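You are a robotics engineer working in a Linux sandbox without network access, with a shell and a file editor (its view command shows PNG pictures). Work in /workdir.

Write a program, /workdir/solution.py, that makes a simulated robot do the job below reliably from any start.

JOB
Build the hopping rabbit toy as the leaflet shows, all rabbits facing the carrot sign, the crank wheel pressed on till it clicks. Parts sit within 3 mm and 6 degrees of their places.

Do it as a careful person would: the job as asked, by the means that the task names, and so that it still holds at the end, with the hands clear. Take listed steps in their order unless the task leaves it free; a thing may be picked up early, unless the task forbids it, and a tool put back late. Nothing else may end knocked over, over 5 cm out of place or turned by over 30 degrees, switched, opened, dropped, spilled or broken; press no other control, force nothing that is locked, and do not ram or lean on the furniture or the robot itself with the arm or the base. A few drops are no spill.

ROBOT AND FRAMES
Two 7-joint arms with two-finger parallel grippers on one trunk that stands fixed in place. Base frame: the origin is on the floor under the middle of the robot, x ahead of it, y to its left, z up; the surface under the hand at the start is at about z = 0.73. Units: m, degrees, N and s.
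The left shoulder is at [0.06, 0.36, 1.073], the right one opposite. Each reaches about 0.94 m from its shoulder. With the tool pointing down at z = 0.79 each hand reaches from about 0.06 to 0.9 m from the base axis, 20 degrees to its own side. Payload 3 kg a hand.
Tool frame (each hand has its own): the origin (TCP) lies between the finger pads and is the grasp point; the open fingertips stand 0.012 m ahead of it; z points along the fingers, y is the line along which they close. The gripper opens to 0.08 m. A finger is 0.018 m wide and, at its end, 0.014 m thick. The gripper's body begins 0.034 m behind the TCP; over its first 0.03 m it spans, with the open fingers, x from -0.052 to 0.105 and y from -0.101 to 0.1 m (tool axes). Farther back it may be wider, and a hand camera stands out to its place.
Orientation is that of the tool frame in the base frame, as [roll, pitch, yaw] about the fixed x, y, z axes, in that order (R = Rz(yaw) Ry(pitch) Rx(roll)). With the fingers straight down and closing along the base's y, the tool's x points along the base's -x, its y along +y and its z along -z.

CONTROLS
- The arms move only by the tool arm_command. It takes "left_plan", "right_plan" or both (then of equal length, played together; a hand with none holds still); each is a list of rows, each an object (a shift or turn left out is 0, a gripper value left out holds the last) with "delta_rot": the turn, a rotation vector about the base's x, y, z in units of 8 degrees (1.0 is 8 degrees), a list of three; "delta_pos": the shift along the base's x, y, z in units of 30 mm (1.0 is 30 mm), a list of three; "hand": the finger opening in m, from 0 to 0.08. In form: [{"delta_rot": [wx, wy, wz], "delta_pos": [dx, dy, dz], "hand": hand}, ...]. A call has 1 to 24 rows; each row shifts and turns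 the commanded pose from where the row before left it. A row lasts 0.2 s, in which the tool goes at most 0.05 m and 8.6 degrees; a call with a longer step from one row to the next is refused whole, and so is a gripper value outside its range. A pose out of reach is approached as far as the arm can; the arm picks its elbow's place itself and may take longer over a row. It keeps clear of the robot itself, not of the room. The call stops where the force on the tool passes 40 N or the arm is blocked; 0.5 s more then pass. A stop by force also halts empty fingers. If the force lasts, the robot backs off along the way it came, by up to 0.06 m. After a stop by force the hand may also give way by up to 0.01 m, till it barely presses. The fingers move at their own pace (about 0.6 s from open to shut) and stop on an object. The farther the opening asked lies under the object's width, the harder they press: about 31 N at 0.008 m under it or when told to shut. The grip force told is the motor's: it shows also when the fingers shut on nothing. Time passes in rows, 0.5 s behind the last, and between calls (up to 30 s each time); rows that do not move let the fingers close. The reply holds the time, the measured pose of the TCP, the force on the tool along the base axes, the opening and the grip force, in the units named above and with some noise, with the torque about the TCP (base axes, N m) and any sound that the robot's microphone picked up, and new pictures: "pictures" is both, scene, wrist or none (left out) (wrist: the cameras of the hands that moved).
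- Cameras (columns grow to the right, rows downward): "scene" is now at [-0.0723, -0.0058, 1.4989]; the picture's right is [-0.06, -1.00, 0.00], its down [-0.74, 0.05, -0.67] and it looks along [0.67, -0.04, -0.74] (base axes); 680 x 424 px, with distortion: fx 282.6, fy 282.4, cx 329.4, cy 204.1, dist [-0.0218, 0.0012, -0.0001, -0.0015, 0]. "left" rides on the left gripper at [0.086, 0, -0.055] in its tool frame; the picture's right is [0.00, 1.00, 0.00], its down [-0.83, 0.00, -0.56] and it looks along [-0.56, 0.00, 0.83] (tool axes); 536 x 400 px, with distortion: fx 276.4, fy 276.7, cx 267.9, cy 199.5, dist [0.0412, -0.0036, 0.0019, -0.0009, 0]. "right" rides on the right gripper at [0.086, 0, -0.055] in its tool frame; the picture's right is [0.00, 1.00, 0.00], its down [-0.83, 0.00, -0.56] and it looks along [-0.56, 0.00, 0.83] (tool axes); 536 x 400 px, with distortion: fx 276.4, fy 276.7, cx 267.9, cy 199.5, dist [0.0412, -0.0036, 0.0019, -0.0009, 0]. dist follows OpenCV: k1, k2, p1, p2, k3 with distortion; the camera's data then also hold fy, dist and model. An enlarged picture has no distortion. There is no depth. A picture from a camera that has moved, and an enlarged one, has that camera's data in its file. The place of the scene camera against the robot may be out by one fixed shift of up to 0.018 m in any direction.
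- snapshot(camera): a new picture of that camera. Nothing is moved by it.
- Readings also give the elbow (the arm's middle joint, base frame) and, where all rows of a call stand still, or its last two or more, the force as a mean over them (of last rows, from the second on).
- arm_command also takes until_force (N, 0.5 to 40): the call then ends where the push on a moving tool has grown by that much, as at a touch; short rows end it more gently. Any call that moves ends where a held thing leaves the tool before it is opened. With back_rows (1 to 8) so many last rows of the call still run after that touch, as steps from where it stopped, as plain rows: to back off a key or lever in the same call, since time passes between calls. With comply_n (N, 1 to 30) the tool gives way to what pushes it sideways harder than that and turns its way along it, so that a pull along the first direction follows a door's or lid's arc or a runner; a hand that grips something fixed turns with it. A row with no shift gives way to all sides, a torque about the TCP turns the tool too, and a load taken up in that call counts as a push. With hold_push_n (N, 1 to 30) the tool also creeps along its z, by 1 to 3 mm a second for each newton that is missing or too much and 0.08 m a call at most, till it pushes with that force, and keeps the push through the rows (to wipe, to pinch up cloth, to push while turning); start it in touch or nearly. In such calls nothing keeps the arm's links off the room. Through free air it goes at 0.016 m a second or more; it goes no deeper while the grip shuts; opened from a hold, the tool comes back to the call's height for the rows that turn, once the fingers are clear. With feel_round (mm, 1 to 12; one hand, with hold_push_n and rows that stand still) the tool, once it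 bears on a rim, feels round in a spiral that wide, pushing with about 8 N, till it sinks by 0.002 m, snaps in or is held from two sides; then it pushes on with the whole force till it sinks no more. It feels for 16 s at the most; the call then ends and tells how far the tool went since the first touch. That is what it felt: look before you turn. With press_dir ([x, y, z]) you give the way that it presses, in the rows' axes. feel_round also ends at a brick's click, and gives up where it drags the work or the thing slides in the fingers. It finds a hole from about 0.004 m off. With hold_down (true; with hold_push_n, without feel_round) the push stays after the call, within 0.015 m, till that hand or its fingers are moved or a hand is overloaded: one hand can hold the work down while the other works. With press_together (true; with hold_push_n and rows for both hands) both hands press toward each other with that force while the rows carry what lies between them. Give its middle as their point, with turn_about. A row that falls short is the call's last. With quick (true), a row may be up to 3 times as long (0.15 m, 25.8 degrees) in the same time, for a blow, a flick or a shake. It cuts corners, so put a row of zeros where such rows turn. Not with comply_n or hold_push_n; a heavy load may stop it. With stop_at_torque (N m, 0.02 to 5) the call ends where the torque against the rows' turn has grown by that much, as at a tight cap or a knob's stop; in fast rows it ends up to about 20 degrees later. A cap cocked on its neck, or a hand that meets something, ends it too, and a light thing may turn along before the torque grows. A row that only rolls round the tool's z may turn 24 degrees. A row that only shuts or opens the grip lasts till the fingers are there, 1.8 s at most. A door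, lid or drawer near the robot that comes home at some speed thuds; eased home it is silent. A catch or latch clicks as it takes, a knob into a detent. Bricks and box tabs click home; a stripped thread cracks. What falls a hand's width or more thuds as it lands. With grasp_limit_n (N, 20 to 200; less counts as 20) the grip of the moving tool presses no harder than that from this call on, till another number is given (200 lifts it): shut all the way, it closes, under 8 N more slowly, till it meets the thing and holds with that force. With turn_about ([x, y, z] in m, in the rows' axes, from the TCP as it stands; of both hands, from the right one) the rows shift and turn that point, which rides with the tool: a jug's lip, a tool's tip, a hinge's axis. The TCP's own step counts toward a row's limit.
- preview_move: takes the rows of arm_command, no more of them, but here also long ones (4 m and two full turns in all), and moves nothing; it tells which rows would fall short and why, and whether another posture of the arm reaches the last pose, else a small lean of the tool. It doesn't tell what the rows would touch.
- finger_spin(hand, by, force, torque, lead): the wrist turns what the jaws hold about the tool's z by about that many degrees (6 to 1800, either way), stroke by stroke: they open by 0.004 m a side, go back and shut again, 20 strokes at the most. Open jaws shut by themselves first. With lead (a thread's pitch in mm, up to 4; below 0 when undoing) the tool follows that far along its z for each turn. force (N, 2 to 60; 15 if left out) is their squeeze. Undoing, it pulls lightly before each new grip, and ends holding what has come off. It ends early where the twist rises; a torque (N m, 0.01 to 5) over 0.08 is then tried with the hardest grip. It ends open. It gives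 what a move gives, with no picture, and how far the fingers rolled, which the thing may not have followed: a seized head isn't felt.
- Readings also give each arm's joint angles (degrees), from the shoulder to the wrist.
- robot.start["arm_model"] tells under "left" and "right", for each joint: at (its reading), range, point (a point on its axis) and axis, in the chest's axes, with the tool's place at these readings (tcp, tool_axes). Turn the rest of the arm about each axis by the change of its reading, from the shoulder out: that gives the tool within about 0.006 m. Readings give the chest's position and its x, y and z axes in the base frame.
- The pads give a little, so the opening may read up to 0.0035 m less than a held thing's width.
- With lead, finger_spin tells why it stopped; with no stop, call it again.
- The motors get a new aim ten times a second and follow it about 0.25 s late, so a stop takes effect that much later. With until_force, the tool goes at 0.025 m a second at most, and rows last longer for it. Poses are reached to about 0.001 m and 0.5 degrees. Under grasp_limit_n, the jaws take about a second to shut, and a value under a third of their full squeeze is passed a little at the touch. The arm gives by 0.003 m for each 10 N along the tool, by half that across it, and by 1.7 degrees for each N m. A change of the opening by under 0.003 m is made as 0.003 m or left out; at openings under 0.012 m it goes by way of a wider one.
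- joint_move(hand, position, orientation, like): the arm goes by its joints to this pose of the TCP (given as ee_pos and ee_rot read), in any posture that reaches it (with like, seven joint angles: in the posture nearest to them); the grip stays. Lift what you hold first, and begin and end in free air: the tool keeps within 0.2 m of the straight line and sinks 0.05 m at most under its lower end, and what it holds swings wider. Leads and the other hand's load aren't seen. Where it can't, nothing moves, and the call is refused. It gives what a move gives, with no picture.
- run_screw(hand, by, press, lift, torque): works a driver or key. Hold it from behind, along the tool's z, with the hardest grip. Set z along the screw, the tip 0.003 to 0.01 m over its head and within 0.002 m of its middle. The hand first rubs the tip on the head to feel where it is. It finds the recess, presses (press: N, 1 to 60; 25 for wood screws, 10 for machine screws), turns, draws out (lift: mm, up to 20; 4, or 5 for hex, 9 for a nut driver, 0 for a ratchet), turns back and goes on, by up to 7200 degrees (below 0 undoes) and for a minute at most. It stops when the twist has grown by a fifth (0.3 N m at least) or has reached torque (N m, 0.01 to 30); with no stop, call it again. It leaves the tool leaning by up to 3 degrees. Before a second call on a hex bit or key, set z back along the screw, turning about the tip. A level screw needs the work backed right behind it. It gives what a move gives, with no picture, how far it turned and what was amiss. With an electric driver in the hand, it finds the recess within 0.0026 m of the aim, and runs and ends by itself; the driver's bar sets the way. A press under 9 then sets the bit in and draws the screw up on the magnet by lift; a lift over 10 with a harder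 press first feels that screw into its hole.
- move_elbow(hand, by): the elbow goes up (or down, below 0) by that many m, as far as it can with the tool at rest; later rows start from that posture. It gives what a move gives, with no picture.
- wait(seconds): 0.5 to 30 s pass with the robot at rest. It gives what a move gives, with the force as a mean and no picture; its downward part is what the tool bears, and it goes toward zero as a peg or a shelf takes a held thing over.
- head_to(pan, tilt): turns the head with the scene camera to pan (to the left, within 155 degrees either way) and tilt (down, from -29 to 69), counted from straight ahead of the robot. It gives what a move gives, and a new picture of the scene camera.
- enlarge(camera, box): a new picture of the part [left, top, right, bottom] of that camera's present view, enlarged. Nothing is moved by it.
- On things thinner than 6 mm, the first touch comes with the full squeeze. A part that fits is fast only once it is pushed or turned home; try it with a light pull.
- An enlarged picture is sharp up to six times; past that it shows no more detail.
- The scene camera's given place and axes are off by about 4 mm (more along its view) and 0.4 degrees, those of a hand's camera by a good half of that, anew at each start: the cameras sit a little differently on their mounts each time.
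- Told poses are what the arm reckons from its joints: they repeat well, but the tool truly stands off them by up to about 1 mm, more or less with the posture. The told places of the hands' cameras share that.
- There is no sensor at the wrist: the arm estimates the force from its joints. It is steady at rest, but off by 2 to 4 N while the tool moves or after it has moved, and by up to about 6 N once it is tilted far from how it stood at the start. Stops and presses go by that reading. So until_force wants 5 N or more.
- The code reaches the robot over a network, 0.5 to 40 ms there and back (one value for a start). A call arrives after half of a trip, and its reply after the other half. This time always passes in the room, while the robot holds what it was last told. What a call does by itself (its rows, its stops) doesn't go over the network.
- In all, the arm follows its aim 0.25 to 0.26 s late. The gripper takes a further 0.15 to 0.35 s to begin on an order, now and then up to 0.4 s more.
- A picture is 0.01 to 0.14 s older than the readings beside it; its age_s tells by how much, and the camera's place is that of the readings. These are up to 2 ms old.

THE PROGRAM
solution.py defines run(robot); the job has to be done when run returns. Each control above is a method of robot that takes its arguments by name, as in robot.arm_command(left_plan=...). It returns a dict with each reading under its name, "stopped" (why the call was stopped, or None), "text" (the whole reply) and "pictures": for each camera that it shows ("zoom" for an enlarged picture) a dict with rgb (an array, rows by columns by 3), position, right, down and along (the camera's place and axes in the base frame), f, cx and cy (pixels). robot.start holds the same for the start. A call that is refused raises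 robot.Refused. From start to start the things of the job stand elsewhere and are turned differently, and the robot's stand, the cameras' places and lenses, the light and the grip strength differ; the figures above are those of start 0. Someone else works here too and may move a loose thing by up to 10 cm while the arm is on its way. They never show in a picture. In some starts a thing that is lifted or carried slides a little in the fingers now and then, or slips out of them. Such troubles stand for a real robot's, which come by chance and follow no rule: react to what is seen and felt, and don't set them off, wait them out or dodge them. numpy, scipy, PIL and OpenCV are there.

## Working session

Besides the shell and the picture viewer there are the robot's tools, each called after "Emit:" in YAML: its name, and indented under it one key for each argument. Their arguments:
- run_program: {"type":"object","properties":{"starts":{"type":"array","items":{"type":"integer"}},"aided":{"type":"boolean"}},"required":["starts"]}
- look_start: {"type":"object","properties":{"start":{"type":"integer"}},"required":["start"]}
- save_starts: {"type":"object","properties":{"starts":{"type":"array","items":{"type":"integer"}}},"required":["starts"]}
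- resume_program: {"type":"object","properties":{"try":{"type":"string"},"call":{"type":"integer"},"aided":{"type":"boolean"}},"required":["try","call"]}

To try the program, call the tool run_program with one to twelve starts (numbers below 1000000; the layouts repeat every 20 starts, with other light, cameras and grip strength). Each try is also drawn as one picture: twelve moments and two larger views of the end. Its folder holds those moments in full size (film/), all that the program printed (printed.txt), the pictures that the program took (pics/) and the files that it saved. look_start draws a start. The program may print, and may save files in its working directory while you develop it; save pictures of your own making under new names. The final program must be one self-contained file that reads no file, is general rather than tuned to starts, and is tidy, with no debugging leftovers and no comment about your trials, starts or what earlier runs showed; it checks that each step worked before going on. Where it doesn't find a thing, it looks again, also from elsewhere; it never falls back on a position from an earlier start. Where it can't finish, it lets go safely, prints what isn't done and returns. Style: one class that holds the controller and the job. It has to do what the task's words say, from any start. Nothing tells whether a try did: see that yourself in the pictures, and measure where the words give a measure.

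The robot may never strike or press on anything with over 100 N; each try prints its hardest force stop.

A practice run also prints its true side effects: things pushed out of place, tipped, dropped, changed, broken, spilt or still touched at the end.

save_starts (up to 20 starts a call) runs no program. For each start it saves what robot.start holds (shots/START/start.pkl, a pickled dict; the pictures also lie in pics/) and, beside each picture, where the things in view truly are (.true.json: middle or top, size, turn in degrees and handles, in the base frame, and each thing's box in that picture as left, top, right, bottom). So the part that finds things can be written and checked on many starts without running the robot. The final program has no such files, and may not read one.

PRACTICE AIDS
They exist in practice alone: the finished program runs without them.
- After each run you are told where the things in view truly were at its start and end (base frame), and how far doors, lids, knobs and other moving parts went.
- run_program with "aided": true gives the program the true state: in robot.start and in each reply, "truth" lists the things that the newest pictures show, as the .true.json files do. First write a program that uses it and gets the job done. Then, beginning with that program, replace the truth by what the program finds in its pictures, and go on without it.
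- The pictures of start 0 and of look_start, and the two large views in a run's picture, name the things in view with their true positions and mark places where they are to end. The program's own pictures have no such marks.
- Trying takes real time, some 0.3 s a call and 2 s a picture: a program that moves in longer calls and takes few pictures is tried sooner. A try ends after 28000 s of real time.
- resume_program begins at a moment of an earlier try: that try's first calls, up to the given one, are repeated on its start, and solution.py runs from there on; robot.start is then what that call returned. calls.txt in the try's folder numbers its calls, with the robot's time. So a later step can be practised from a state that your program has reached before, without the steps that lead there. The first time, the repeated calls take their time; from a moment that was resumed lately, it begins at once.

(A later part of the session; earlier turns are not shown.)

```bash
cd /workdir && cat src/30_vision.py; cat dev/hook.py; cat mk.sh; cat dev/lg
```

```text
# ---------------------------------------------------------------- pictures

View = namedtuple("View", "image camera focal centre dist scene")
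Fit = namedtuple("Fit", "pose match samples")


def told_camera(picture):
    camera = shift(*np.multiply(picture["position"], 1000))
    axes = np.stack([picture["right"], picture["down"], picture["along"]], 1)
    camera[:3, :3] = Rotation.from_matrix(axes).as_matrix()
    return camera


def as_view(picture, camera, scene=()):
    focal = np.array([picture["f"], picture.get("fy", picture["f"])])
    centre = np.array([picture["cx"], picture["cy"]]) - 0.5
    return View(picture["rgb"].astype(np.float32), camera, focal, centre, picture.get("dist", np.zeros(5)), scene)


def project(view, points):
    """Pixel coordinates and depths of points given in the base frame."""
    local = (points - view.camera[:3, 3]) @ view.camera[:3, :3]
    depth = np.maximum(local[..., 2], 1e-3)
    x, y = np.clip(local[..., 0] / depth, -2, 2), np.clip(local[..., 1] / depth, -2, 2)
    k1, k2, p1, p2, k3 = view.dist
    r = x * x + y * y
    bulge = 1 + r * (k1 + r * (k2 + r * k3))
    bent = np.stack([x * bulge + 2 * p1 * x * y + p2 * (r + 2 * x * x),
                     y * bulge + p1 * (r + 2 * y * y) + 2 * p2 * x * y], -1)
    return bent * view.focal + view.centre, local[..., 2]


def in_frame(view, pixels, margin):
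    height, width = view.image.shape[:2]
    return ((pixels > margin) & (pixels < np.array([width, height]) - 1 - margin)).all(-1)


def box_around(view, points, margin=16, least=0.2):
    """The part of the picture to enlarge for these points, or None if that gains nothing."""
    size = np.array(view.image.shape[1::-1])
    pixels = project(view, points)[0]
    low, high = np.maximum(pixels.min(0) - margin, 0), np.minimum(pixels.max(0) + margin, size)
    share = max(((high - low) / size).max(), least)
    if share > 0.85 or (high <= low).any():
        return None
    corner = np.clip((low + high - share * size) / 2, 0, size - share * size)
    return [int(value) for value in np.r_[corner, corner + share * size]]


def sample(image, pixels):
    flat = pixels.reshape(len(pixels), -1, 2).astype(np.float32)
    values = cv2.remap(image, flat, None, cv2.INTER_LINEAR, borderMode=cv2.BORDER_REPLICATE)
    return values.reshape(*pixels.shape[:-1], -1)


def colour_at(view, points):
    return sample(view.image, project(view, points)[0])


def edge_points(thing, pose, view, others=(), spacing=7.0):
    """Points on the thing's visible edges (in its frame), and the edges' normals in the picture."""
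    eye = view.camera[:3, 3]
    sight = unit(carry(inverse(pose), eye) - thing.ends.mean(1))
    facing = np.einsum("efk,ek->ef", thing.normals, sight)
    front = facing >= 0
    drawn = (front[:, 0] != front[:, 1]) | (thing.sharp & (facing.min(1) >= 0))
    ends = thing.ends[drawn]
    pixels, depth = project(view, carry(pose, ends))
    length = np.linalg.norm(pixels[:, 1] - pixels[:, 0], axis=1) * (depth.max(1) > 10)
    total = np.r_[0, np.cumsum(np.minimum(length, 4000))]
    marks = np.arange(spacing / 2, total[-1], spacing)
    edge = np.searchsorted(total, marks) - 1
    part = (marks - total[edge]) / np.diff(total)[edge]
    run = ends[edge, 1] - ends[edge, 0]
    points = ends[edge, 0] + run * part[:, None]
    pixels, depth = project(view, carry(pose, points))
    keep = in_frame(view, pixels, 4) & (depth > 20)
    keep[keep] = in_sight(carry(pose, points[keep]), eye, [(thing, pose), *others, *view.scene])
    tangent = unit(project(view, carry(pose, points[keep] + 0.05 * unit(run[keep])))[0] - pixels[keep])
    return points[keep], tangent[:, ::-1] * [1, -1]


def edges_near(view, pixels, normals, span):
    """Along each normal the four best steps in colour: their distances and strengths."""
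    across = np.arange(-span - 3, span + 3.1, 0.5)
    along = np.linspace(-3, 3, 5)
    tangents = normals[:, ::-1] * [-1, 1]
    grid = (pixels[:, None, None] + across[:, None, None] * normals[:, None, None]
            + along[:, None] * tangents[:, None, None])
    slope = gaussian_filter1d(sample(view.image, grid).mean(2), 1.6, axis=1, order=1)
    strength = 2 * np.linalg.norm(slope, axis=2)
    before, here, after = strength[:, :-2], strength[:, 1:-1], strength[:, 2:]
    peaks = np.where((here > before) & (here >= after) & (here > 2.5), here, 0)
    place = across[1:-1] + 0.25 * (before - after) / np.minimum(before - 2 * here + after, -1e-6)
    best = np.argsort(-peaks / (1 + (across[1:-1] / span) ** 2), axis=1)[:, :4]
    return np.take_along_axis(place, best, 1), np.take_along_axis(peaks, best, 1)


def pixel_slopes(view, pose, points, normals):
    """How far the points move along their normals for a small shift and turn of the pose."""
    to_camera = inverse(view.camera) @ pose
    local = carry(to_camera, points)
    flat = normals * view.focal / local[:, 2:]
    push = np.c_[flat, -(flat * local[:, :2]).sum(1) / local[:, 2]] @ to_camera[:3, :3]
    return np.c_[push, np.radians(np.cross(points, push))]


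def best_change(slopes, place, trust, reach, stiffness, away):
    """The small change of pose that puts most points on an edge, out of many starting guesses."""
    likely = np.linalg.inv((slopes.T / reach ** 2) @ slopes * 12 / len(reach) + stiffness)
    changes = np.random.default_rng(0).standard_normal((32, 6)) @ np.linalg.cholesky(likely).T
    changes[0] = 0
    products = (slopes[:, :, None] * slopes[:, None]).reshape(-1, 36)
    for share in np.geomspace(0.3, 0.08, 8):
        scale = np.maximum(reach * share, 0.7)
        closeness = 1 / (1 + ((place - (changes @ slopes.T)[..., None]) / scale[:, None]) ** 2)
        pull = trust * closeness ** 2
        weight = pull.max(2) / (4 * scale ** 2)
        target = place[np.arange(len(place)), pull.argmax(2)]
        score = (trust * closeness).max(2).sum(1) / 4 - ((changes + away) @ stiffness * (changes + away)).sum(1)
        changes = np.linalg.solve((weight @ products).reshape(-1, 6, 6) + stiffness,
                                  ((weight * target) @ slopes - stiffness @ away)[..., None])[..., 0]
    return changes[score.argmax()]


def fit(thing, guess, views, spread, others=(), spans=(2.5, 0.8), prior=None):
    """Draws the thing's edges onto those in the views, from up to the spans away.

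    The spread tells how far the pose may be from the prior, in the prior's shifts and turns.
    """
    prior = guess if prior is None else prior
    pose, match, count = guess, 0.0, 0
    stiffness = np.diag(np.asarray(spread, float) ** -2.0)
    for span in spans:
        rows = []
        for view in views:
            points, normals = edge_points(thing, pose, view, others)
            if len(points):
                pixels, depth = project(view, carry(pose, points))
                reach = float(np.clip(span * view.focal[0] / np.median(depth), 2, 30))
                place, strength = edges_near(view, pixels, normals, reach)
                rows.append((pixel_slopes(view, pose, points, normals), place, strength, np.full(len(points), reach)))
        if not rows:
            return Fit(guess, 0.0, 0)
        slopes, place, strength, reach = (np.concatenate(column) for column in zip(*rows))
        change = best_change(slopes, place, strength / (strength + 6), reach, stiffness, offset(pose, prior))
        pose = pose @ step(change)
        miss = np.abs(place - (slopes @ change)[:, None])
        match, count = ((miss < 1.2) & (strength > 0)).any(1).mean(), len(miss)
    return Fit(pose, match, count)


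def edge_field(image):
    """Per pixel, the edge's normal as a doubled angle, of length 1 where the edge is plain."""
    light = cv2.GaussianBlur(np.sqrt(image + 10), (0, 0), 0.8)
    across, down = (cv2.Sobel(light, cv2.CV_32F, *order, scale=1 / 8) for order in ((1, 0), (0, 1)))
    parts = np.dstack([(across ** 2 - down ** 2).sum(2), (2 * across * down).sum(2), (across ** 2 + down ** 2).sum(2)])
    parts = cv2.GaussianBlur(parts, (0, 0), 0.8)
    return cv2.GaussianBlur(parts[..., :2] / (parts[..., 2:] + 0.15), (0, 0), 0.8)


def search(thing, guesses, view, reach, others=(), count=3):
    """The poses, shifted level from the guesses by up to reach, whose edges best meet the picture's."""
    field = cv2.copyMakeBorder(edge_field(view.image), 1, 1, 1, 1, cv2.BORDER_CONSTANT, value=0)
    found = []
    for guess in guesses:
        points, normals = edge_points(thing, guess, view, others, spacing=3.0)
        if len(points) < 8:
            continue
        some = np.unique(np.linspace(0, len(points) - 1, 140).astype(int))
        points, (across, down) = carry(guess, points[some]), normals[some].T
        pitch = max(2.0 * np.median(project(view, points)[1]) / view.focal[0], reach / 60)
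        line = np.arange(-(reach // pitch), reach // pitch + 1) * pitch
        shifts = np.stack([*np.meshgrid(line, line), np.zeros((len(line), len(line)))], -1).reshape(-1, 3)
        seen = sample(field, project(view, points + shifts[:, None])[0] + 1)
        score = (seen[..., 0] @ (across ** 2 - down ** 2) + seen[..., 1] @ (2 * across * down)) / len(points)
        grid = score.reshape(len(line), -1).astype(np.float32)
        peaks = np.flatnonzero(grid == cv2.dilate(grid, np.ones((5, 5))))
        found += [(score[i], shift(*shifts[i]) @ guess) for i in peaks[np.argsort(-score[peaks])[:count]]]
    return [pose for _, pose in sorted(found, key=lambda entry: -entry[0])[:count]]


def find_mat(view, height):
    """The rough pose of the green mat, with the brown plinth on its far half, and how well it agrees."""
    cell, origin = 10.0, np.array([-100.0, -1000.0])
    rows, columns = np.mgrid[:160, :200]
    pixels = project(view, np.dstack([origin[0] + rows * cell, origin[1] + columns * cell, 0 * rows + height]))[0]
    red, green, _ = np.moveaxis(sample(view.image, pixels), 2, 0)
    tint = np.where(in_frame(view, pixels, 0), (green - red) / (green + red + 10), np.nan)
    tint = np.nan_to_num(np.clip((tint - np.nanmedian(tint)) / 0.08 - 1, -1, 1), nan=-0.5).astype(np.float32)
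    best = -np.inf, None
    ahead, aside = np.mgrid[-45:46, -45:46] * cell
    for yaw in range(-180, 180, 3):
        x, y = np.moveaxis(np.dstack([ahead, aside]) @ turn(z=yaw)[:2, :2], 2, 0)
        mat, rim = (abs(x) < 160) & (abs(y) < 350), (abs(x) < 200) & (abs(y) < 390)
        plinth = (abs(x - 70) < 50) & (abs(y) < 125)
        pattern = (2.0 * mat - rim - 2.0 * plinth).astype(np.float32)
        agreement = cv2.matchTemplate(tint, pattern, cv2.TM_CCORR) / rim.sum()
        place = np.unravel_index(agreement.argmax(), agreement.shape)
        if agreement[place] > best[0]:
            best = agreement[place], shift(*(origin + (np.array(place) + 45) * cell), height) @ turn(z=yaw)
    return best[::-1]




# ================================================================ DEV HOOKS
import pickle, os, json, glob, time, traceback
np.set_printoptions(precision=2, suppress=True, linewidth=200)
LOG = open('log.txt', 'w')
def log(*a):
    print(*a, file=LOG, flush=True)
class Counting:
    def __init__(s, r): s.r = r; s.n = 0; s.start = r.start; s.Refused = r.Refused; s.truth = r.start.get('truth'); s.clock = 0
    def __getattr__(s, k):
        f = getattr(s.r, k)
        def g(**kw):
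            s.n += 1; r = f(**kw)
            if r.get('truth'): s.truth = r['truth']
            s.clock = r.get('clock', s.clock)
            extra = [l for l in r['text'].split('\n') if l.strip() and l.split(':')[0] not in r and 'picture' not in l and 'truth' not in l]
            if r.get('stopped') or extra or r.get('heard') or 'heard' in r['text']: log('   !! call', s.n, k, r.get('stopped'), r.get('heard'), [e[:160] for e in extra])
            return r
        return g
def draw_items(view, items, others):
    im = np.clip(view.image[..., ::-1], 0, 255).astype('u1').copy()
    for t, p in items:
        pts, n = edge_points(t, p, view, others)
        if not len(pts): continue
        q, _ = project(view, carry(p, pts)); pl, st = edges_near(view, q, n, 3); ok = ((abs(pl) < 1.2) & (st > 0)).any(1)
        for a, o in zip(q, ok): cv2.circle(im, (int(a[0] * 16), int(a[1] * 16)), 14, (255, 255, 0) if o else (255, 0, 255), -1, cv2.LINE_AA, 4)
    return im[::-1, ::-1]
class Dev(ToyBuilder):
    k = 0
    def look(s, side, *c):
        v = super().look(side, *c); s.k += 1
        if SAVE: pickle.dump(dict(views=[(x.image.astype('u1'), x.camera, x.focal, x.centre, x.dist) for x in v], tool=s.tool(side), gap=s.gap(side), side=side, at=dict(s.at), mat=s.mat, held=dict(s.held), built=list(s.built), truth=s.robot.truth), open('v%03d.pkl' % s.k, 'wb'))
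        return v
    def look_from_head(s, *a, **kw):
        x = super().look_from_head(*a, **kw); s.k += 1
        if SAVE: pickle.dump(dict(views=[(x.image.astype('u1'), x.camera, x.focal, x.centre, x.dist)], tool=s.tool('left'), tools={h: s.tool(h) for h in s.SIDES}, gap=s.gap('left'), side='head', at=dict(s.at), mat=s.mat, held=dict(s.held), built=list(s.built), truth=s.robot.truth), open('v%03d.pkl' % s.k, 'wb'))
        return x
    def register_head(s, *a):
        c = s.head.camera; r = super().register_head(*a); log('  head', offset(s.head.camera, c)); return r
    def tab_places(s):
        r = super().tab_places(); log('  tabs', np.array(r)); return r
    def squeeze_hands(s, w):
        super().squeeze_hands(w); log('  squeeze', w, s.now['left_force'], s.now['right_force'])
    def true_miss(s, name):
        c = PARTS[name].shape.corners; mid = carry(s.at[name], (c.min(0) + c.max(0)) / 2)
        d = [mid - np.array(t['centre']) * 1000 for t in s.robot.truth or [] if name.split()[-1] in t['name'].split() and 'centre' in t]
        return min(d, key=np.linalg.norm).round(1) if d else None
    def measure(s, names, views, spread, spans, frame=None, **kw):
        others = s.around(*names); before = s.at[names[0]]; F = None
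        try:
            F = super().measure(names, views, spread, spans, frame, **kw); return F
        finally:
            log('  v%03d c%d' % (s.k, s.robot.n), names[0], '+%d' % (len(names) - 1), 'HELD' if frame is not None else '', 'moved', offset(s.at[names[0]], before), 'match', F and (round(float(F.match), 2), F.samples), 'true', s.true_miss(names[0]))
            if SAVE:
                th = joined(*[(PARTS[n].shape, s.at[n]) for n in names])
                ims = [np.pad(i, ((0, max(0, 400 - i.shape[0])), (0, max(0, 536 - i.shape[1])), (0, 0)))[:400, :536] if i.shape[1] < 600 else i[::-1, ::-1] for i in (draw_items(v, [(th, np.eye(4))], others) for v in views)]
                cv2.imwrite('m%03d_%s.jpg' % (s.k, names[0].replace(' ', '_')), np.hstack(ims))
    def calibrate(s, side):
        m = s.mount[side]; F = super().calibrate(side); log('calib', side, offset(s.mount[side], m), round(F.match, 2)); return F
    def move(s, side, *path, **kw):
        try: return super().move(side, *path, **kw)
        finally:
            t = s.tool(side); rel = ''
            if side in s.held:
                n, g = s.held[side]; rel = 'seat %s' % offset(t @ g, s.seat(n))
            log('  move c%d t%.0f' % (s.robot.n, s.robot.clock), side[0], 'err', (t - path[-1])[:3, 3].round(1), 'F', s.now[side + '_force'], 'gap %.1f' % s.gap(side), rel)
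    def choose_grip(s, name, *a):
        r = super().choose_grip(name, *a); log(' grip', name, r[0], 'lean %.0f' % np.degrees(np.arccos(-r[1][2, 2])), *r[2:]); return r
    def mount_part(s, name):
        log('== %s call %d t %.0f' % (name, s.robot.n, s.robot.clock))
        pickle.dump({k: tuple(v._replace(scene=())) if k == 'head' else v for k, v in s.__dict__.items() if k not in ('robot', 'now', 'survey')}, open('state_%d.pkl' % s.robot.n, 'wb'))
        if name == STOP: raise SystemError('stop')
        super().mount_part(name)
        log('== seated', name, offset(s.at[name], s.seat(name)))
def run(robot):
    r = Counting(robot)
    if RESUME:
        d = Dev.__new__(Dev); d.__dict__.update(pickle.load(open(RESUME, 'rb'))); d.robot = r; d.now = robot.wait(seconds=0.5); d.survey = lambda: None; d.head = View(*d.head); d.goal = {h: d.tool(h) for h in d.SIDES}
        r.n = int(RESUME.split('_')[-1][:-4]) + 1
    else: d = Dev(r)
    try: MAIN(d)
    except Exception as e:
        log(traceback.format_exc()); print('ENDED', repr(e))
    print('built', len(d.built), 'calls', r.n, 'clock', r.clock)
SAVE, STOP, RESUME, MAIN = True, None, None, lambda d: d.build()
#!/bin/bash
# mk.sh final | mk.sh 'python settings' [extra file]
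cd /workdir
if [ "$1" = final ]; then cat src/*.py > solution.py; else cat src/*.py dev/hook.py $2 > solution.py; echo "$1" >> solution.py; fi
python -c "import ast;ast.parse(open('solution.py').read())"
#!/bin/bash
grep -v '^  File\|^    \|^Traceback' /workdir/runs/$1/log.txt | sed 's/  */ /g; s/\[ /[/g; s/ \]/]/g' | cut -c1-${2:-170}
```

```bash
cd /workdir; ls runs | tail -20; nproc; cat dev/smoke.py
```

```text
011_start25
011_start3
011_start47
012_start0
013_start0
014_start0
015_start0
016_start0
017_start0
018_start0
019_start0
019_start3
020_start0
020_start3
021_start0
021_start3
022_start0
022_start3
023_start0
023_start3
2
# smoke test: runs solution.py against a stub robot (no physics, stale pictures); catches python errors only
import pickle,sys,os,numpy as np,copy
from scipy.spatial.transform import Rotation as R
os.makedirs('/tmp/smoke',exist_ok=True); os.chdir('/tmp/smoke')
G={'__name__':'sol'}; exec(compile(open('/workdir/solution.py').read(),'solution.py','exec'),G)
class Robot:
    class Refused(Exception): pass
    def __init__(s,n):
        s.start=pickle.load(open('/workdir/shots/%d/start.pkl'%n,'rb')); s.now={k:copy.copy(v) for k,v in s.start.items()}; s.now.update(stopped=None,text='',heard='snap'); s.now.pop('truth',0); s.t=0
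    def arm_command(s,left_plan=(),right_plan=(),**o):
        assert 0<max(len(left_plan),len(right_plan))<=24
        s.now=dict(s.now); s.now['clock']+=0.2*max(len(left_plan),len(right_plan))+.5
        for h,plan in (('left',left_plan),('right',right_plan)):
            for r in plan:
                p=np.array(r.get('delta_pos',[0,0,0]))*.03; w=np.array(r.get('delta_rot',[0,0,0]))*8
                assert np.linalg.norm(p)<=.05 and np.linalg.norm(w)<=8.6
                s.now[h+'_ee_pos']=list(np.add(s.now[h+'_ee_pos'],p)); s.now[h+'_ee_rot']=list((R.from_rotvec(w,degrees=True)*R.from_euler('xyz',s.now[h+'_ee_rot'],degrees=True)).as_euler('xyz',degrees=True))
                if 'hand' in r:
                    assert 0<=r['hand']<=.08
                    f=sys._getframe(); w=0
                    while f:
                        if f.f_code.co_name=='pick': w=G['PARTS'][f.f_locals['name']].width/1000
                        f=f.f_back
                    s.now[h+'_finger_gap']=max(r['hand'],w)
        return s.now
    def wait(s,**k): return s.now
    def snapshot(s,camera): return dict(text='',pictures={camera:s.start['pictures'][camera]})
    def head_to(s,**k): return dict(s.now,pictures={'scene':s.start['pictures']['scene']})
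    def enlarge(s,camera,box): return dict(text='',pictures={'zoom':s.start['pictures'][camera]})
real=G['fit']; calls=[0]
def fit(thing,guess,views,*a,**k):
    calls[0]+=1; f=real(thing,guess,views,*a,**k)
    return f if calls[0]==1 else G['Fit'](guess,0.95,200)
G['fit']=fit; rs=G['search']
G['search']=lambda thing,guesses,*a,**k:(rs(thing,guesses,*a,**k),[guesses[len(guesses)//2]])[1]
G['RESUME']=None
G['run'](Robot(int(sys.argv[1]) if len(sys.argv)>1 else 0))
if os.path.exists('log.txt'): os.system('grep -A25 Traceback log.txt | tail -8')
```

View /workdir/pics/leaf.png

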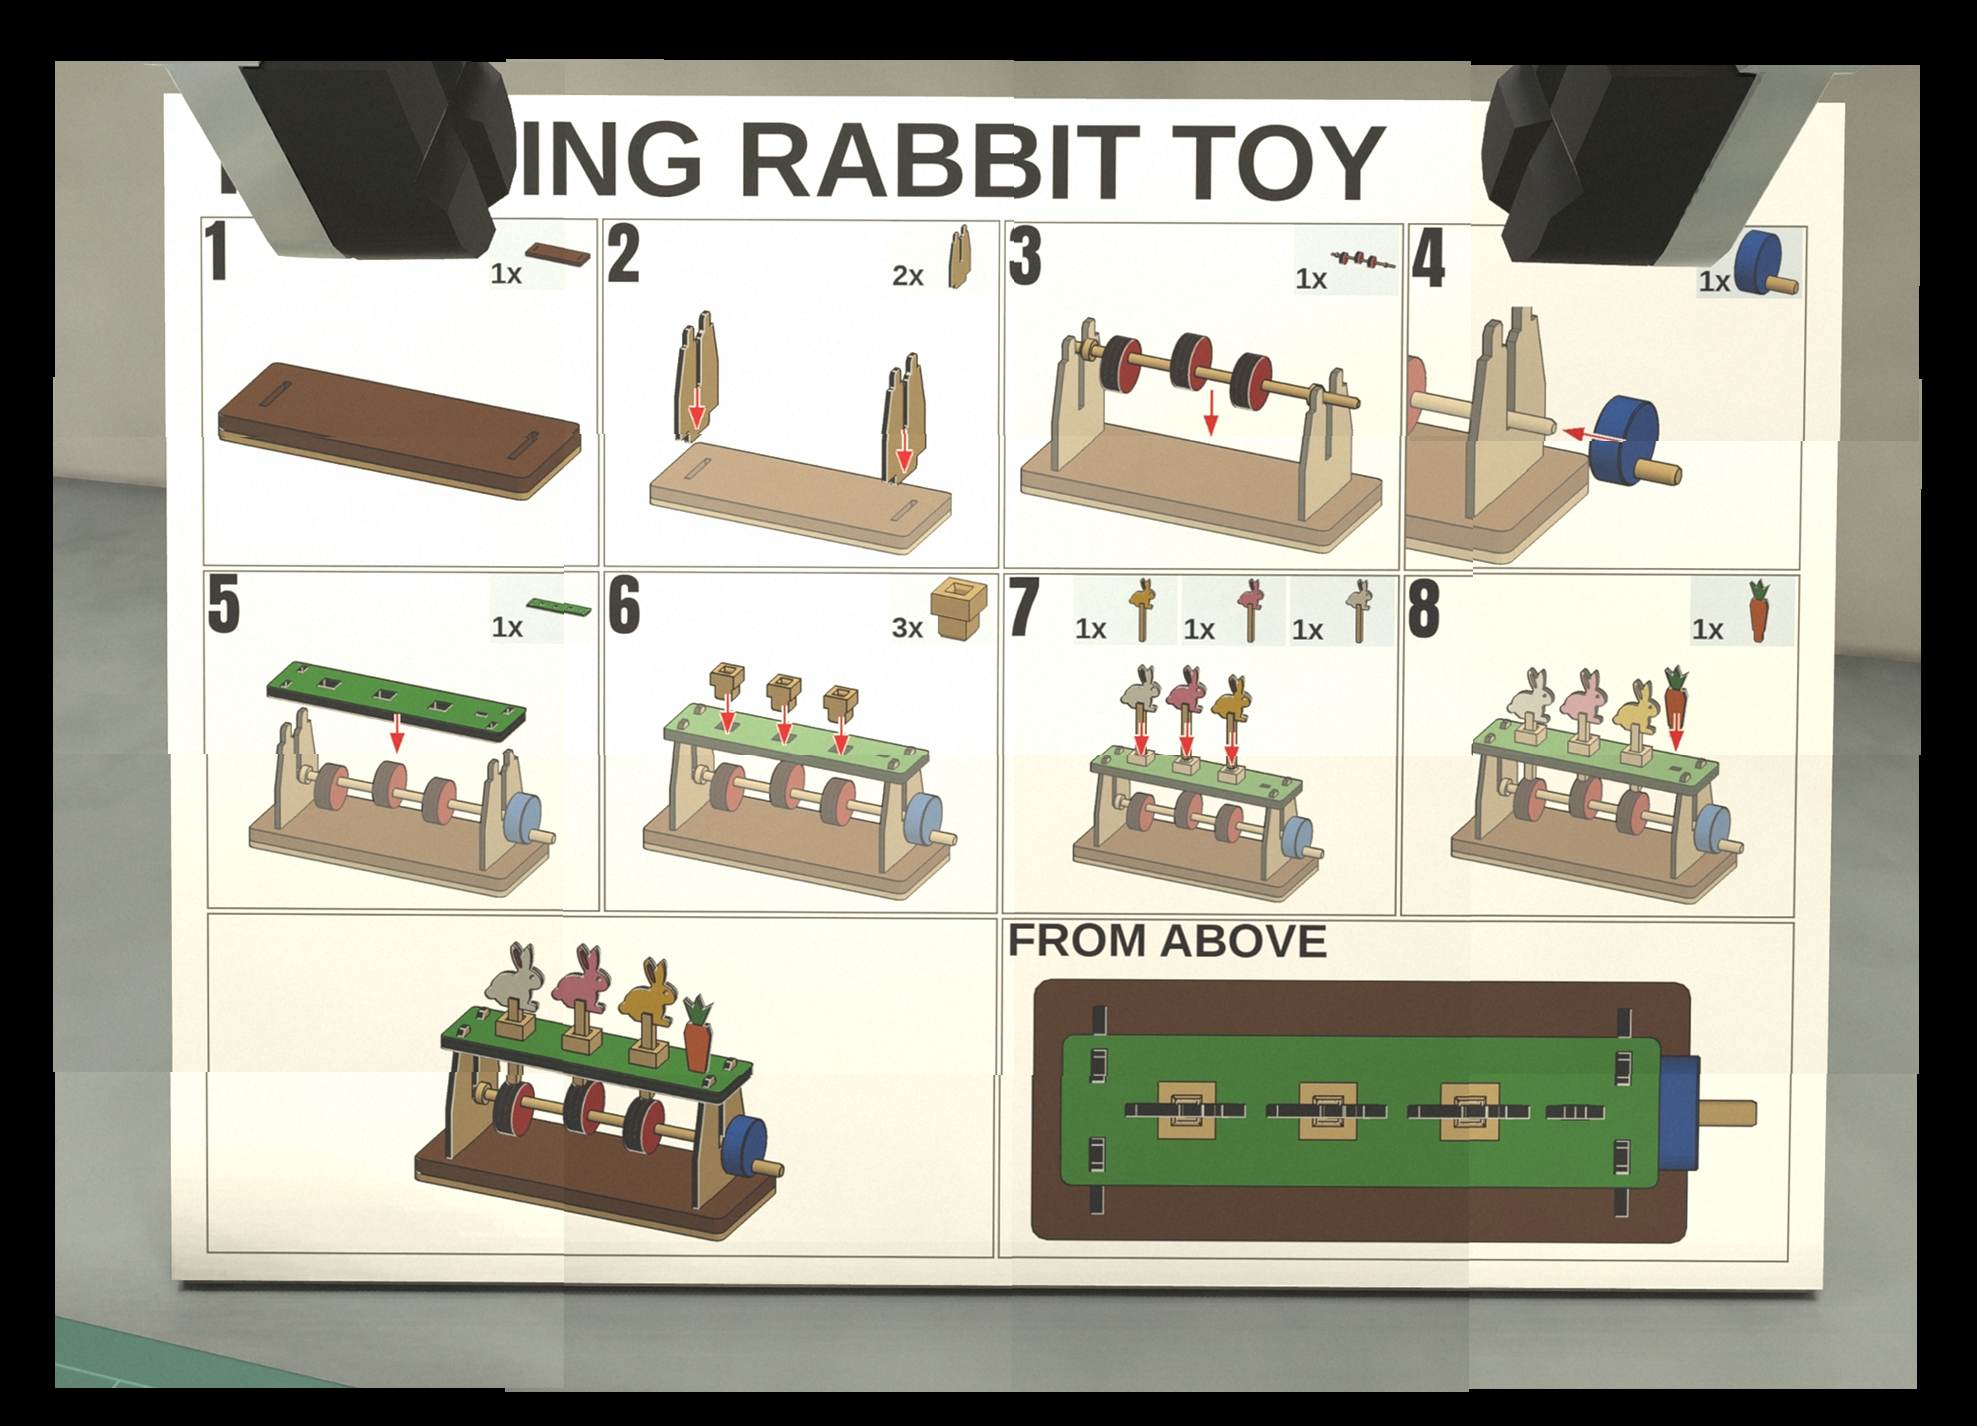

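```bash
cd /workdir && dev/lg 023_start0 | tail -60
```

```text
 move c111 t137 l err [0.1 0.5 -0.3] F [1.8, -0.7, -1.3] gap 79.8 
 v027 c112 deck +0 moved [-0.24 0.21 -0.03 0.01 -0.02 -0.02] match (0.96, 257) true [-0. 1.4 -0.3]
 move c114 t140 l err [0.2 0.6 -0.6] F [0.1, 0.4, -1.8] gap 57.4 seat [-181.3 0.79 -61.58 -0.24 0.23 -0.09]
 move c115 t144 l err [-0. 0.4 -0.4] F [0.8, -0.8, -1.3] gap 57.4 seat [-0.11 0.4 26.63 -1.74 -0.07 -0.19]
 v028 c116 deck +0 HELD moved [0.01 -0.34 -1.13 0.63 0.24 -0.04] match (0.96, 246) true [0.4 1.4 -0.6]
 head [-2.37 -2.78 0.94 -0.09 0.04 0.03]
 v029 c117 plinth +0 moved [0.17 1.31 0. 0. -0. -0.24] match (0.96, 192) true [1. 1.9 -1.1]
 v029 c117 left wall +0 moved [-0. 0.13 0. -0.04 0. 0.] match (0.89, 79) true [1.3 1.9 -0.9]
 v029 c117 right wall +0 moved [-0.01 -0.07 -0. 0.36 0. -0.] match (0.94, 79) true [1.4 1.3 -1.4]
 tabs [0.21 -0.74]
 move c118 t146 l err [0.8 -0.7 3.6] F [-0.3, -1.6, 4.4] gap 57.4 seat [0.9 -0.36 17.75 -1.5 0.07 0.11]
 v030 c119 deck +0 HELD moved [0.01 0.06 -0.15 0.31 0.06 0.01] match (0.96, 246) true [0.6 1.4 -0.5]
 move c120 t148 l err [-0.2 0. -1.5] F [1.5, -1.7, 4.0] gap 57.4 seat [-0.19 0.2 18.57 -1.8 -0.26 0.03]
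 v031 c121 deck +0 HELD moved [-0. -0. -0.03 0.04 0. -0.] match (0.96, 247) true [0.5 0.9 -0.6]
 head [-0.26 -1.05 0.1 -0.08 0.04 -0.02]
 v032 c122 plinth +0 moved [-0.41 -0.3 0. 0. -0. -0.01] match (0.95, 192) true [0.5 1.6 -1.1]
 v032 c122 left wall +0 moved [-0.01 0.14 -0.01 0.03 -0. 0.] match (0.9, 68) true [0.9 1.5 -0.9]
 v032 c122 right wall +0 moved [0. -0.05 0.01 0.25 0. 0.] match (0.92, 72) true [1. 1.2 -1.4]
 tabs [0.09 -0.53]
 move c123 t150 l err [0.1 0.5 1.6] F [0.3, -0.8, 5.0] gap 57.4 seat [0.11 0.59 15.95 -1.76 0.14 0.13]
 v033 c124 deck +0 HELD moved [0.05 0.28 -1.37 2.39 0.03 0.07] match (0.97, 252) true [0.5 1.1 -0.6]
 move c125 t151 l err [-0.2 -0. -1.8] F [1.2, -0.4, 4.8] gap 57.4 seat [-0.28 0.05 18.33 -1.87 -0.02 -0.09]
 v034 c126 deck +0 HELD moved [-0.01 0.04 -0.16 0.3 0. -0.] match (0.94, 255) true [-0. 1.5 0.]
 head [-0.78 -1.11 -0.23 -0.06 0.04 -0.04]
 v035 c127 plinth +0 moved [0.03 0.15 0. -0. -0. 0.12] match (0.96, 196) true [0.6 1.7 -1.1]
 v035 c127 left wall +0 moved [-0. 0.12 0. 0.2 0. -0.] match (0.9, 67) true [0.7 1.5 -0.9]
 v035 c127 right wall +0 moved [0.01 -0.06 0.01 0.44 0. -0.] match (0.94, 70) true [1.2 1.1 -1.4]
 tabs [-0.26 -0.89]
 move c128 t153 l err [0.2 -0.3 1.5] F [1.0, -0.5, 4.9] gap 57.4 seat [0.11 -0.16 16.14 -2.18 0.08 -0.12]
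 v036 c129 deck +0 HELD moved [0.06 0.24 -1.61 2.69 0.01 0.06] match (0.98, 263) true [0.5 1.4 -0.6]
 move c130 t155 l err [0.1 0.5 -1.6] F [2.0, -1.3, 3.4] gap 57.4 seat [0.02 0.68 18.46 -1.79 0.09 -0.15]
 v037 c131 deck +0 HELD moved [0.04 0.02 -0.04 0.08 0.09 0.03] match (0.97, 264) true [0.4 1.3 -0.7]
 head [-0.35 -0.61 -0.13 -0.04 0.02 0.03]
 v038 c132 plinth +0 moved [-0.08 -0.02 0. -0. -0. -0.03] match (0.96, 197) true [0.5 1.7 -1.1]
 v038 c132 left wall +0 moved [0.01 0.12 0.01 -0.18 0. -0.] match (0.9, 69) true [0.7 1.9 -0.9]
 v038 c132 right wall +0 moved [0. -0.08 0.01 0.25 0. -0.] match (0.96, 72) true [1.1 1.2 -1.4]
 tabs [0.46 -0.55]
 move c133 t157 l err [-0.1 -0.1 1.] F [0.9, -1.1, 5.9] gap 57.4 seat [-0.14 0.01 15.33 -1.7 -0.21 -0.14]
 v039 c134 deck +0 HELD moved [-0.01 0.28 -1.63 2.68 -0.04 0.03] match (0.95, 281) true [0.1 1.6 -0.5]
 move c135 t159 l err [-0.4 -0. -1.3] F [1.7, -0.4, 0.4] gap 57.4 seat [-0.36 0. 18.81 -1.92 -0.05 0.07]
 v040 c136 deck +0 HELD moved [0.01 -0.01 -0.01 0.02 -0. 0.01] match (0.92, 281) true [-0.1 1.6 -0.3]
 head [-0.29 -0.41 -0.03 -0.02 0.03 -0.01]
 v041 c137 plinth +0 moved [-0.08 -0.19 0. -0. 0. 0.02] match (0.96, 196) true [0.4 1.5 -1.1]
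 v041 c137 left wall +0 moved [-0.01 0.11 -0.01 0.08 -0. -0.01] match (0.87, 67) true [0.5 1.4 -0.9]
 v041 c137 right wall +0 moved [0. -0.08 0.01 0.31 0. -0.01] match (0.94, 72) true [1. 1. -1.4]
 tabs [-0.05 -0.67]
 move c138 t161 l err [0.1 -0.7 3.3] F [0.9, -0.5, 4.2] gap 57.4 seat [0.18 0.12 17.52 -1.6 -0.05 0.16]
 v042 c139 deck +0 HELD moved [0.01 0.05 -0.4 0.69 0.01 0.02] match (0.89, 284) true [0.3 1.5 -0.]
 move c140 t162 l err [-0. 0.6 -1.6] F [-0.1, -0.8, 2.8] gap 57.4 seat [-0.18 1.34 18.49 -1.81 0.07 -0.24]
 v043 c141 deck +0 HELD moved [-0.01 0.02 -0.1 0.15 -0. -0.01] match (0.9, 287) true [-0. 0.7 -0.8]
 head [-0.15 -0.22 -0.04 -0. 0.01 -0.02]
 v044 c142 plinth +0 moved [0.26 -0.06 0. -0. 0. 0.02] match (0.97, 197) true [0.7 1.4 -1.1]
 v044 c142 left wall +0 moved [0. 0.06 0.01 -0.56 0. -0.01] match (0.88, 68) true [0.8 1.9 -0.9]
 v044 c142 right wall +0 moved [0. -0.06 0.01 0.07 0. -0.] match (0.94, 69) true [1.3 1.2 -1.4]
 tabs [1.12 -0.19]
 move c143 t164 l err [0. -0.5 1.4] F [-0.7, -0.8, 6.0] gap 57.4 seat [0.01 -0.13 15.81 -1.86 0.16 0.01]
 v045 c144 deck +0 HELD moved [0.05 0.27 -1.62 2.61 0.05 0.04] match (0.92, 307) true [0.5 1.2 0.1]
 move c145 t166 l err [0.2 0.3 -1.7] F [1.4, -1.2, 3.3] gap 57.4 seat [0.22 0.58 18.47 -2.05 -0.16 0.04]
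<run_path>.Setback: the deck does not go on
```

```bash
cd /workdir && dev/lg 023_start3 | grep 'move c\|==' | cut -c1-125 | tail -95
```

```text
 move c104 t124 r err [0. 0.3 -0.5] F [0.4, -0.2, -1.1] gap 59.8 
== seated crank wheel [1.08 1.38 -0.58 0.06 1.34 0.16]
== deck call 106 t 124
 move c107 t129 r err [0. -0.1 0.] F [0.9, 0.2, 0.1] gap 59.8 
 move c108 t133 l err [0.1 0.5 0.2] F [0.1, -0.1, -0.3] gap 80.1 
 move c110 t135 l err [-0.1 -0.1 -0.1] F [-1.6, 0.5, 0.9] gap 80.1 
 move c113 t139 l err [0.5 0.3 0.4] F [-0.8, -0.4, -0.1] gap 57.2 seat [-181.63 0.99 -60.57 0.25 -0.21 -0.07]
 move c114 t142 l err [0. 0.5 0.7] F [-0.5, 0.1, 0.4] gap 57.2 seat [-0. 0.56 27.64 -1.55 -0.11 -0.06]
 move c117 t144 l err [-0.1 0.2 -0.] F [0.2, 0.1, -0.7] gap 57.2 seat [-0.24 -0.6 14.44 -1.92 0.01 -0.16]
 move c121 t146 l err [0.4 -0.2 0.8] F [-0.4, 0.1, 2.0] gap 57.2 seat [0.28 -0.39 11.83 -1.24 0.04 -0.18]
 move c123 t148 l err [0.2 0.5 -0.9] F [0.0, -0.2, 0.1] gap 57.2 seat [0.04 0.61 13.14 -1.52 0.13 -0.2]
 move c126 t150 l err [-0.6 0.5 -0.3] F [-1.3, -0.1, -0.1] gap 57.2 seat [-0.36 0.46 10.19 -0.29 -0.36 0.29]
 move c128 t152 l err [0.1 0.1 1.7] F [-0.6, 0.7, 3.6] gap 57.2 seat [0.18 0.1 0.12 0.14 0.13 0.19]
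 move c130 t155 l err [-0.4 -0.2 0.5] F [-0.7, 0.0, 0.4] gap 74.4 
== seated deck [0.39 -0.01 0.38 0.09 0.14 0.18]
== left guide call 131 t 155
 move c132 t160 l err [-0.6 1.1 0.5] F [-0.5, -0.1, -0.2] gap 74.4 
 move c133 t163 r err [0.5 -0.6 -0.7] F [0.8, 0.4, 0.3] gap 43.8 
 move c136 t166 r err [-0. -0.3 -0.3] F [0.0, 0.4, 0.2] gap 43.8 
 move c140 t169 r err [0.4 0.4 0.] F [0.1, -0.8, -0.4] gap 21.3 seat [-131.14 -251.32 -69.15 0.26 -0.27 -0.03]
 move c141 t172 r err [0.2 0.5 -0.6] F [0.7, -1.5, -1.3] gap 21.3 seat [0.25 0.46 28.43 0.26 -0.17 -0.03]
 move c144 t174 r err [0.4 0.1 0.2] F [0.4, 0.8, -0.3] gap 21.3 seat [0.4 0.15 18.21 0.11 0.1 0.02]
 move c147 t176 r err [0.4 -0.2 -0.2] F [0.0, 0.2, 1.4] gap 21.3 seat [0.4 -0.08 9.78 0.17 0.14 0.09]
 move c148 t177 r err [0.5 -0.3 0.2] F [-0.3, 0.6, 1.6] gap 21.3 seat [0.47 -0.2 3.18 0.17 0.14 0.09]
 move c149 t179 r err [-0.3 -0.1 1.9] F [0.1, -0.2, 4.9] gap 21.3 seat [-0.35 -0.05 0.39 0.07 0.14 0.09]
 move c151 t182 r err [-0.7 0.1 -0.7] F [-1.0, 0.1, -1.2] gap 38.3 
== seated left guide [-0.15 -0.08 0.06 -0.01 0.17 0.41]
== middle guide call 153 t 182
 move c154 t186 r err [0.3 -0.2 0.3] F [0.3, 0.3, 0.7] gap 44.2 
 move c157 t188 r err [0.1 -0.4 -0.1] F [-1.2, 0.9, 0.0] gap 44.2 
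 move c161 t191 r err [-0.4 -0.3 -0.3] F [1.3, -0.5, -1.2] gap 21.1 seat [-131.89 -253.33 -66.14 -0.36 0.18 -0.01]
 move c162 t194 r err [-0. 0.5 -0.7] F [0.8, 0.9, 0.1] gap 21.1 seat [0.14 0.49 28.3 -0.16 -0.02 -0.11]
 move c165 t196 r err [-0.1 0.5 -0.2] F [-0.2, -0.7, -0.3] gap 21.1 seat [-0.1 0.54 17.79 -0.01 0.12 -0.15]
 move c168 t198 r err [0. 0.2 -0.1] F [-0.2, -0.4, -0.7] gap 21.1 seat [0.04 0.32 9.87 0.08 0.05 -0.18]
 move c169 t199 r err [0.1 0.5 -0.3] F [0.8, 1.2, 0.8] gap 21.1 seat [0.16 0.59 2.67 0.08 -0.05 -0.18]
 move c170 t201 r err [0.3 0.4 1.8] F [-1.1, -1.3, 3.5] gap 21.1 seat [0.3 0.48 0.27 0.08 0.05 -0.18]
 move c172 t204 r err [-0.4 -0.1 -2.1] F [1.0, -0.4, -1.7] gap 38.3 
== seated middle guide [0.32 0.52 0.23 -0.04 0.13 -0.04]
== right guide call 174 t 204
 move c175 t208 r err [0.1 -0.6 -0.1] F [0.5, 0.7, -0.1] gap 44.2 
 move c178 t211 r err [0.2 0.1 -0.2] F [1.0, -1.2, 1.2] gap 44.2 
 move c182 t214 r err [-0.7 -0.4 -0.6] F [0.4, -0.4, -0.2] gap 21.3 seat [-132.37 -253.81 -66.22 -0.42 0.14 -0.05]
 move c183 t218 r err [0.6 -0.3 -0.1] F [-1.2, 0.2, 0.4] gap 21.3 seat [0.76 -0.25 28.94 -0.12 -0.16 0.15]
 move c186 t220 r err [-0.1 -0.4 0.2] F [-0.4, -0.6, 0.0] gap 21.3 seat [0.03 -0.35 18.18 0.03 -0.04 0.03]
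 move c189 t222 r err [-0. 0. -0.1] F [0.3, -0.9, 0.4] gap 21.3 seat [0.01 0.13 9.93 0.15 0.14 0.09]
 move c190 t223 r err [0.2 0. 0.2] F [-0.8, -0.3, 0.6] gap 21.3 seat [0.2 0.1 3.22 0.15 0.04 0.09]
 move c191 t224 r err [-0.2 0.1 2.2] F [-1.3, -0.6, 3.8] gap 21.3 seat [-0.27 0.15 0.73 0.05 0.14 0.09]
 move c193 t228 r err [0.5 0.1 -2.6] F [0.9, 0.3, 0.0] gap 38.3 
== seated right guide [-0.32 0.17 0.96 -0.03 0.42 0.24]
== yellow rabbit call 195 t 228
 move c196 t232 r err [-0.5 0.3 0.1] F [-0.2, 0.7, 0.1] gap 38.3 
 move c197 t236 l err [0.5 0.8 0.3] F [-0.5, 1.4, -0.5] gap 27.5 
 move c200 t239 l err [-0.3 0.6 -0.5] F [-0.4, 0.8, -0.4] gap 27.5 
 move c204 t242 l err [0. 0.8 -0.5] F [-0.3, 1.2, -0.2] gap 4.8 seat [-128.55 358.24 -52.81 -0.07 0.2 -0.29]
 move c205 t246 l err [0.2 0.7 -0.2] F [-1.0, 1.4, 0.2] gap 4.8 seat [0.34 0.89 57.83 0.03 0.01 -0.04]
 move c208 t248 l err [0.6 0.4 -0.] F [-0.4, 0.1, -0.4] gap 4.8 seat [0.85 0.14 46.95 0.03 -0.21 0.06]
 move c211 t250 l err [-0.3 0.6 0.1] F [-0.2, 0.4, -0.1] gap 4.8 seat [-0.78 0.46 39.14 0.15 0.19 0.18]
 move c212 t252 l err [0.4 0.2 0.] F [-0.5, 0.9, -0.5] gap 4.8 seat [0.22 0.43 3.04 0.15 0.1 0.11]
 move c213 t253 l err [-0. 0.4 -0.5] F [0.1, 0.5, -0.6] gap 4.8 seat [-0.32 0.66 0.04 0.15 0.19 0.08]
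 move c215 t256 l err [-0.3 0.9 -0.2] F [0.0, 0.5, -1.6] gap 20.9 
== seated yellow rabbit [-0.39 0.32 -1.22 0.63 0.63 0.2]
== pink rabbit call 217 t 256
 move c218 t259 l err [-0.3 0.3 0.] F [0.4, 0.3, -0.2] gap 26.8 
 move c221 t262 l err [-0.5 0.1 0.1] F [-0.4, 0.4, -1.4] gap 26.8 
 move c225 t265 l err [0.2 0.1 -0.1] F [-0.8, -0.2, -2.1] gap 4.8 seat [-131.5 229.92 -48.3 0.42 -0.05 -0.2]
 move c226 t268 l err [-1.1 -0.7 -0.3] F [-0.8, 0.7, 0.0] gap 4.8 seat [-0.88 -1.01 57.71 0.22 -0.14 -0.18]
 move c229 t270 l err [0.6 0.7 0.3] F [-1.2, 1.1, 0.0] gap 4.8 seat [0.81 0.01 47.33 -0.12 -0.02 0.22]
 move c232 t272 l err [0.5 0.5 0.4] F [-1.2, 0.5, 0.3] gap 4.8 seat [0.54 0.05 39.38 -0.16 0.03 0.28]
 move c233 t274 l err [0.2 0.9 0.4] F [-0.5, 1.4, 0.0] gap 4.8 seat [0.13 0.52 3.39 -0.26 0.02 0.28]
 move c234 t275 l err [0.4 0.1 0.2] F [-0.1, 1.8, -0.1] gap 4.8 seat [0.31 0.35 0.68 0.14 0.03 -0.02]
 move c236 t279 l err [0.2 0.2 -0.2] F [-0.6, 1.1, -1.2] gap 20.9 
== seated pink rabbit [-0.01 0.33 -0.5 0.22 -0.78 0.32]
== white rabbit call 238 t 279
 move c239 t282 l err [0.4 -0.2 0.2] F [-0.9, 1.0, 0.1] gap 26.8 
 move c242 t284 l err [-0.4 0.2 -0.4] F [0.6, 1.1, -0.5] gap 26.8 
 move c246 t287 l err [0.3 0.1 0.3] F [0.1, 1.5, -1.1] gap 4.8 seat [-130.47 105.61 -39.56 0.22 0.15 -0.43]
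 move c247 t290 l err [0.2 -0.2 -0.2] F [-0.3, 1.0, -1.3] gap 4.8 seat [0.26 -0.6 67.8 0.02 0.05 -0.01]
 move c250 t292 l err [0.7 0.2 -0.2] F [0.6, 1.2, -0.7] gap 4.8 seat [0.81 -0.43 56.82 -0.16 -0.05 0.13]
 move c253 t294 l err [0.5 -0.1 0.] F [0.5, 1.1, -1.4] gap 4.8 seat [0.69 -0.6 49.01 -0.11 -0.1 0.07]
 move c254 t296 l err [-0.3 -0.5 -0.3] F [-0.7, 2.4, 1.1] gap 4.8 seat [-0.12 -0.66 2.71 -0.11 -0.1 0.07]
 move c255 t297 l err [0. 0.2 -0.1] F [-1.1, 2.2, 0.8] gap 4.8 seat [0.19 0.06 0.41 -0.11 -0.1 0.07]
 move c257 t300 l err [-0.2 0.3 0.2] F [-0.1, 1.7, -0.5] gap 20.9 
== seated white rabbit [0.14 0.17 -0.67 -0.09 -0.41 0.34]
== carrot sign call 259 t 300
 move c260 t305 l err [0.4 0.4 -0.6] F [-0.2, 0.1, -0.2] gap 20.9 
 move c261 t310 r err [0.6 -0.3 0.6] F [-0.3, -0.5, -1.4] gap 27.3 
 move c264 t312 r err [-0.1 0.1 0.1] F [0.6, -1.7, 0.0] gap 27.3 
 move c268 t315 r err [0.3 -0.2 0.5] F [-0.3, 0.7, -0.3] gap 4.8 seat [9.21 -209.29 -71.39 0.41 0. -0.11]
 move c269 t318 r err [0.3 0.1 0.] F [-0.3, 0.1, -0.6] gap 4.8 seat [0.28 0.13 28.04 0.21 0.17 -0.]
 move c272 t320 r err [0.2 0. -0.2] F [0.7, 0.0, 1.7] gap 4.8 seat [0.12 0.22 16.81 0.24 0.17 -0.14]
 move c275 t322 r err [0.3 -0.1 0.4] F [0.3, 0.1, -0.2] gap 4.8 seat [0.48 0.01 9.41 0.16 -0.25 0.07]
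 move c276 t323 r err [0.1 -0.2 0.2] F [-0.6, -0.4, -0.1] gap 4.8 seat [0.28 -0.09 3.21 0.16 -0.25 -0.03]
 move c277 t325 r err [0.1 -0. 0.9] F [-0.4, 1.4, 2.8] gap 4.8 seat [0.28 0.1 -0.59 0.16 -0.25 0.07]
 move c279 t328 r err [-0.5 0.1 -0.1] F [0.7, -1.5, -0.7] gap 20.9 
== seated carrot sign [0.05 0.23 -1.02 -0.01 0.17 0.04]
```

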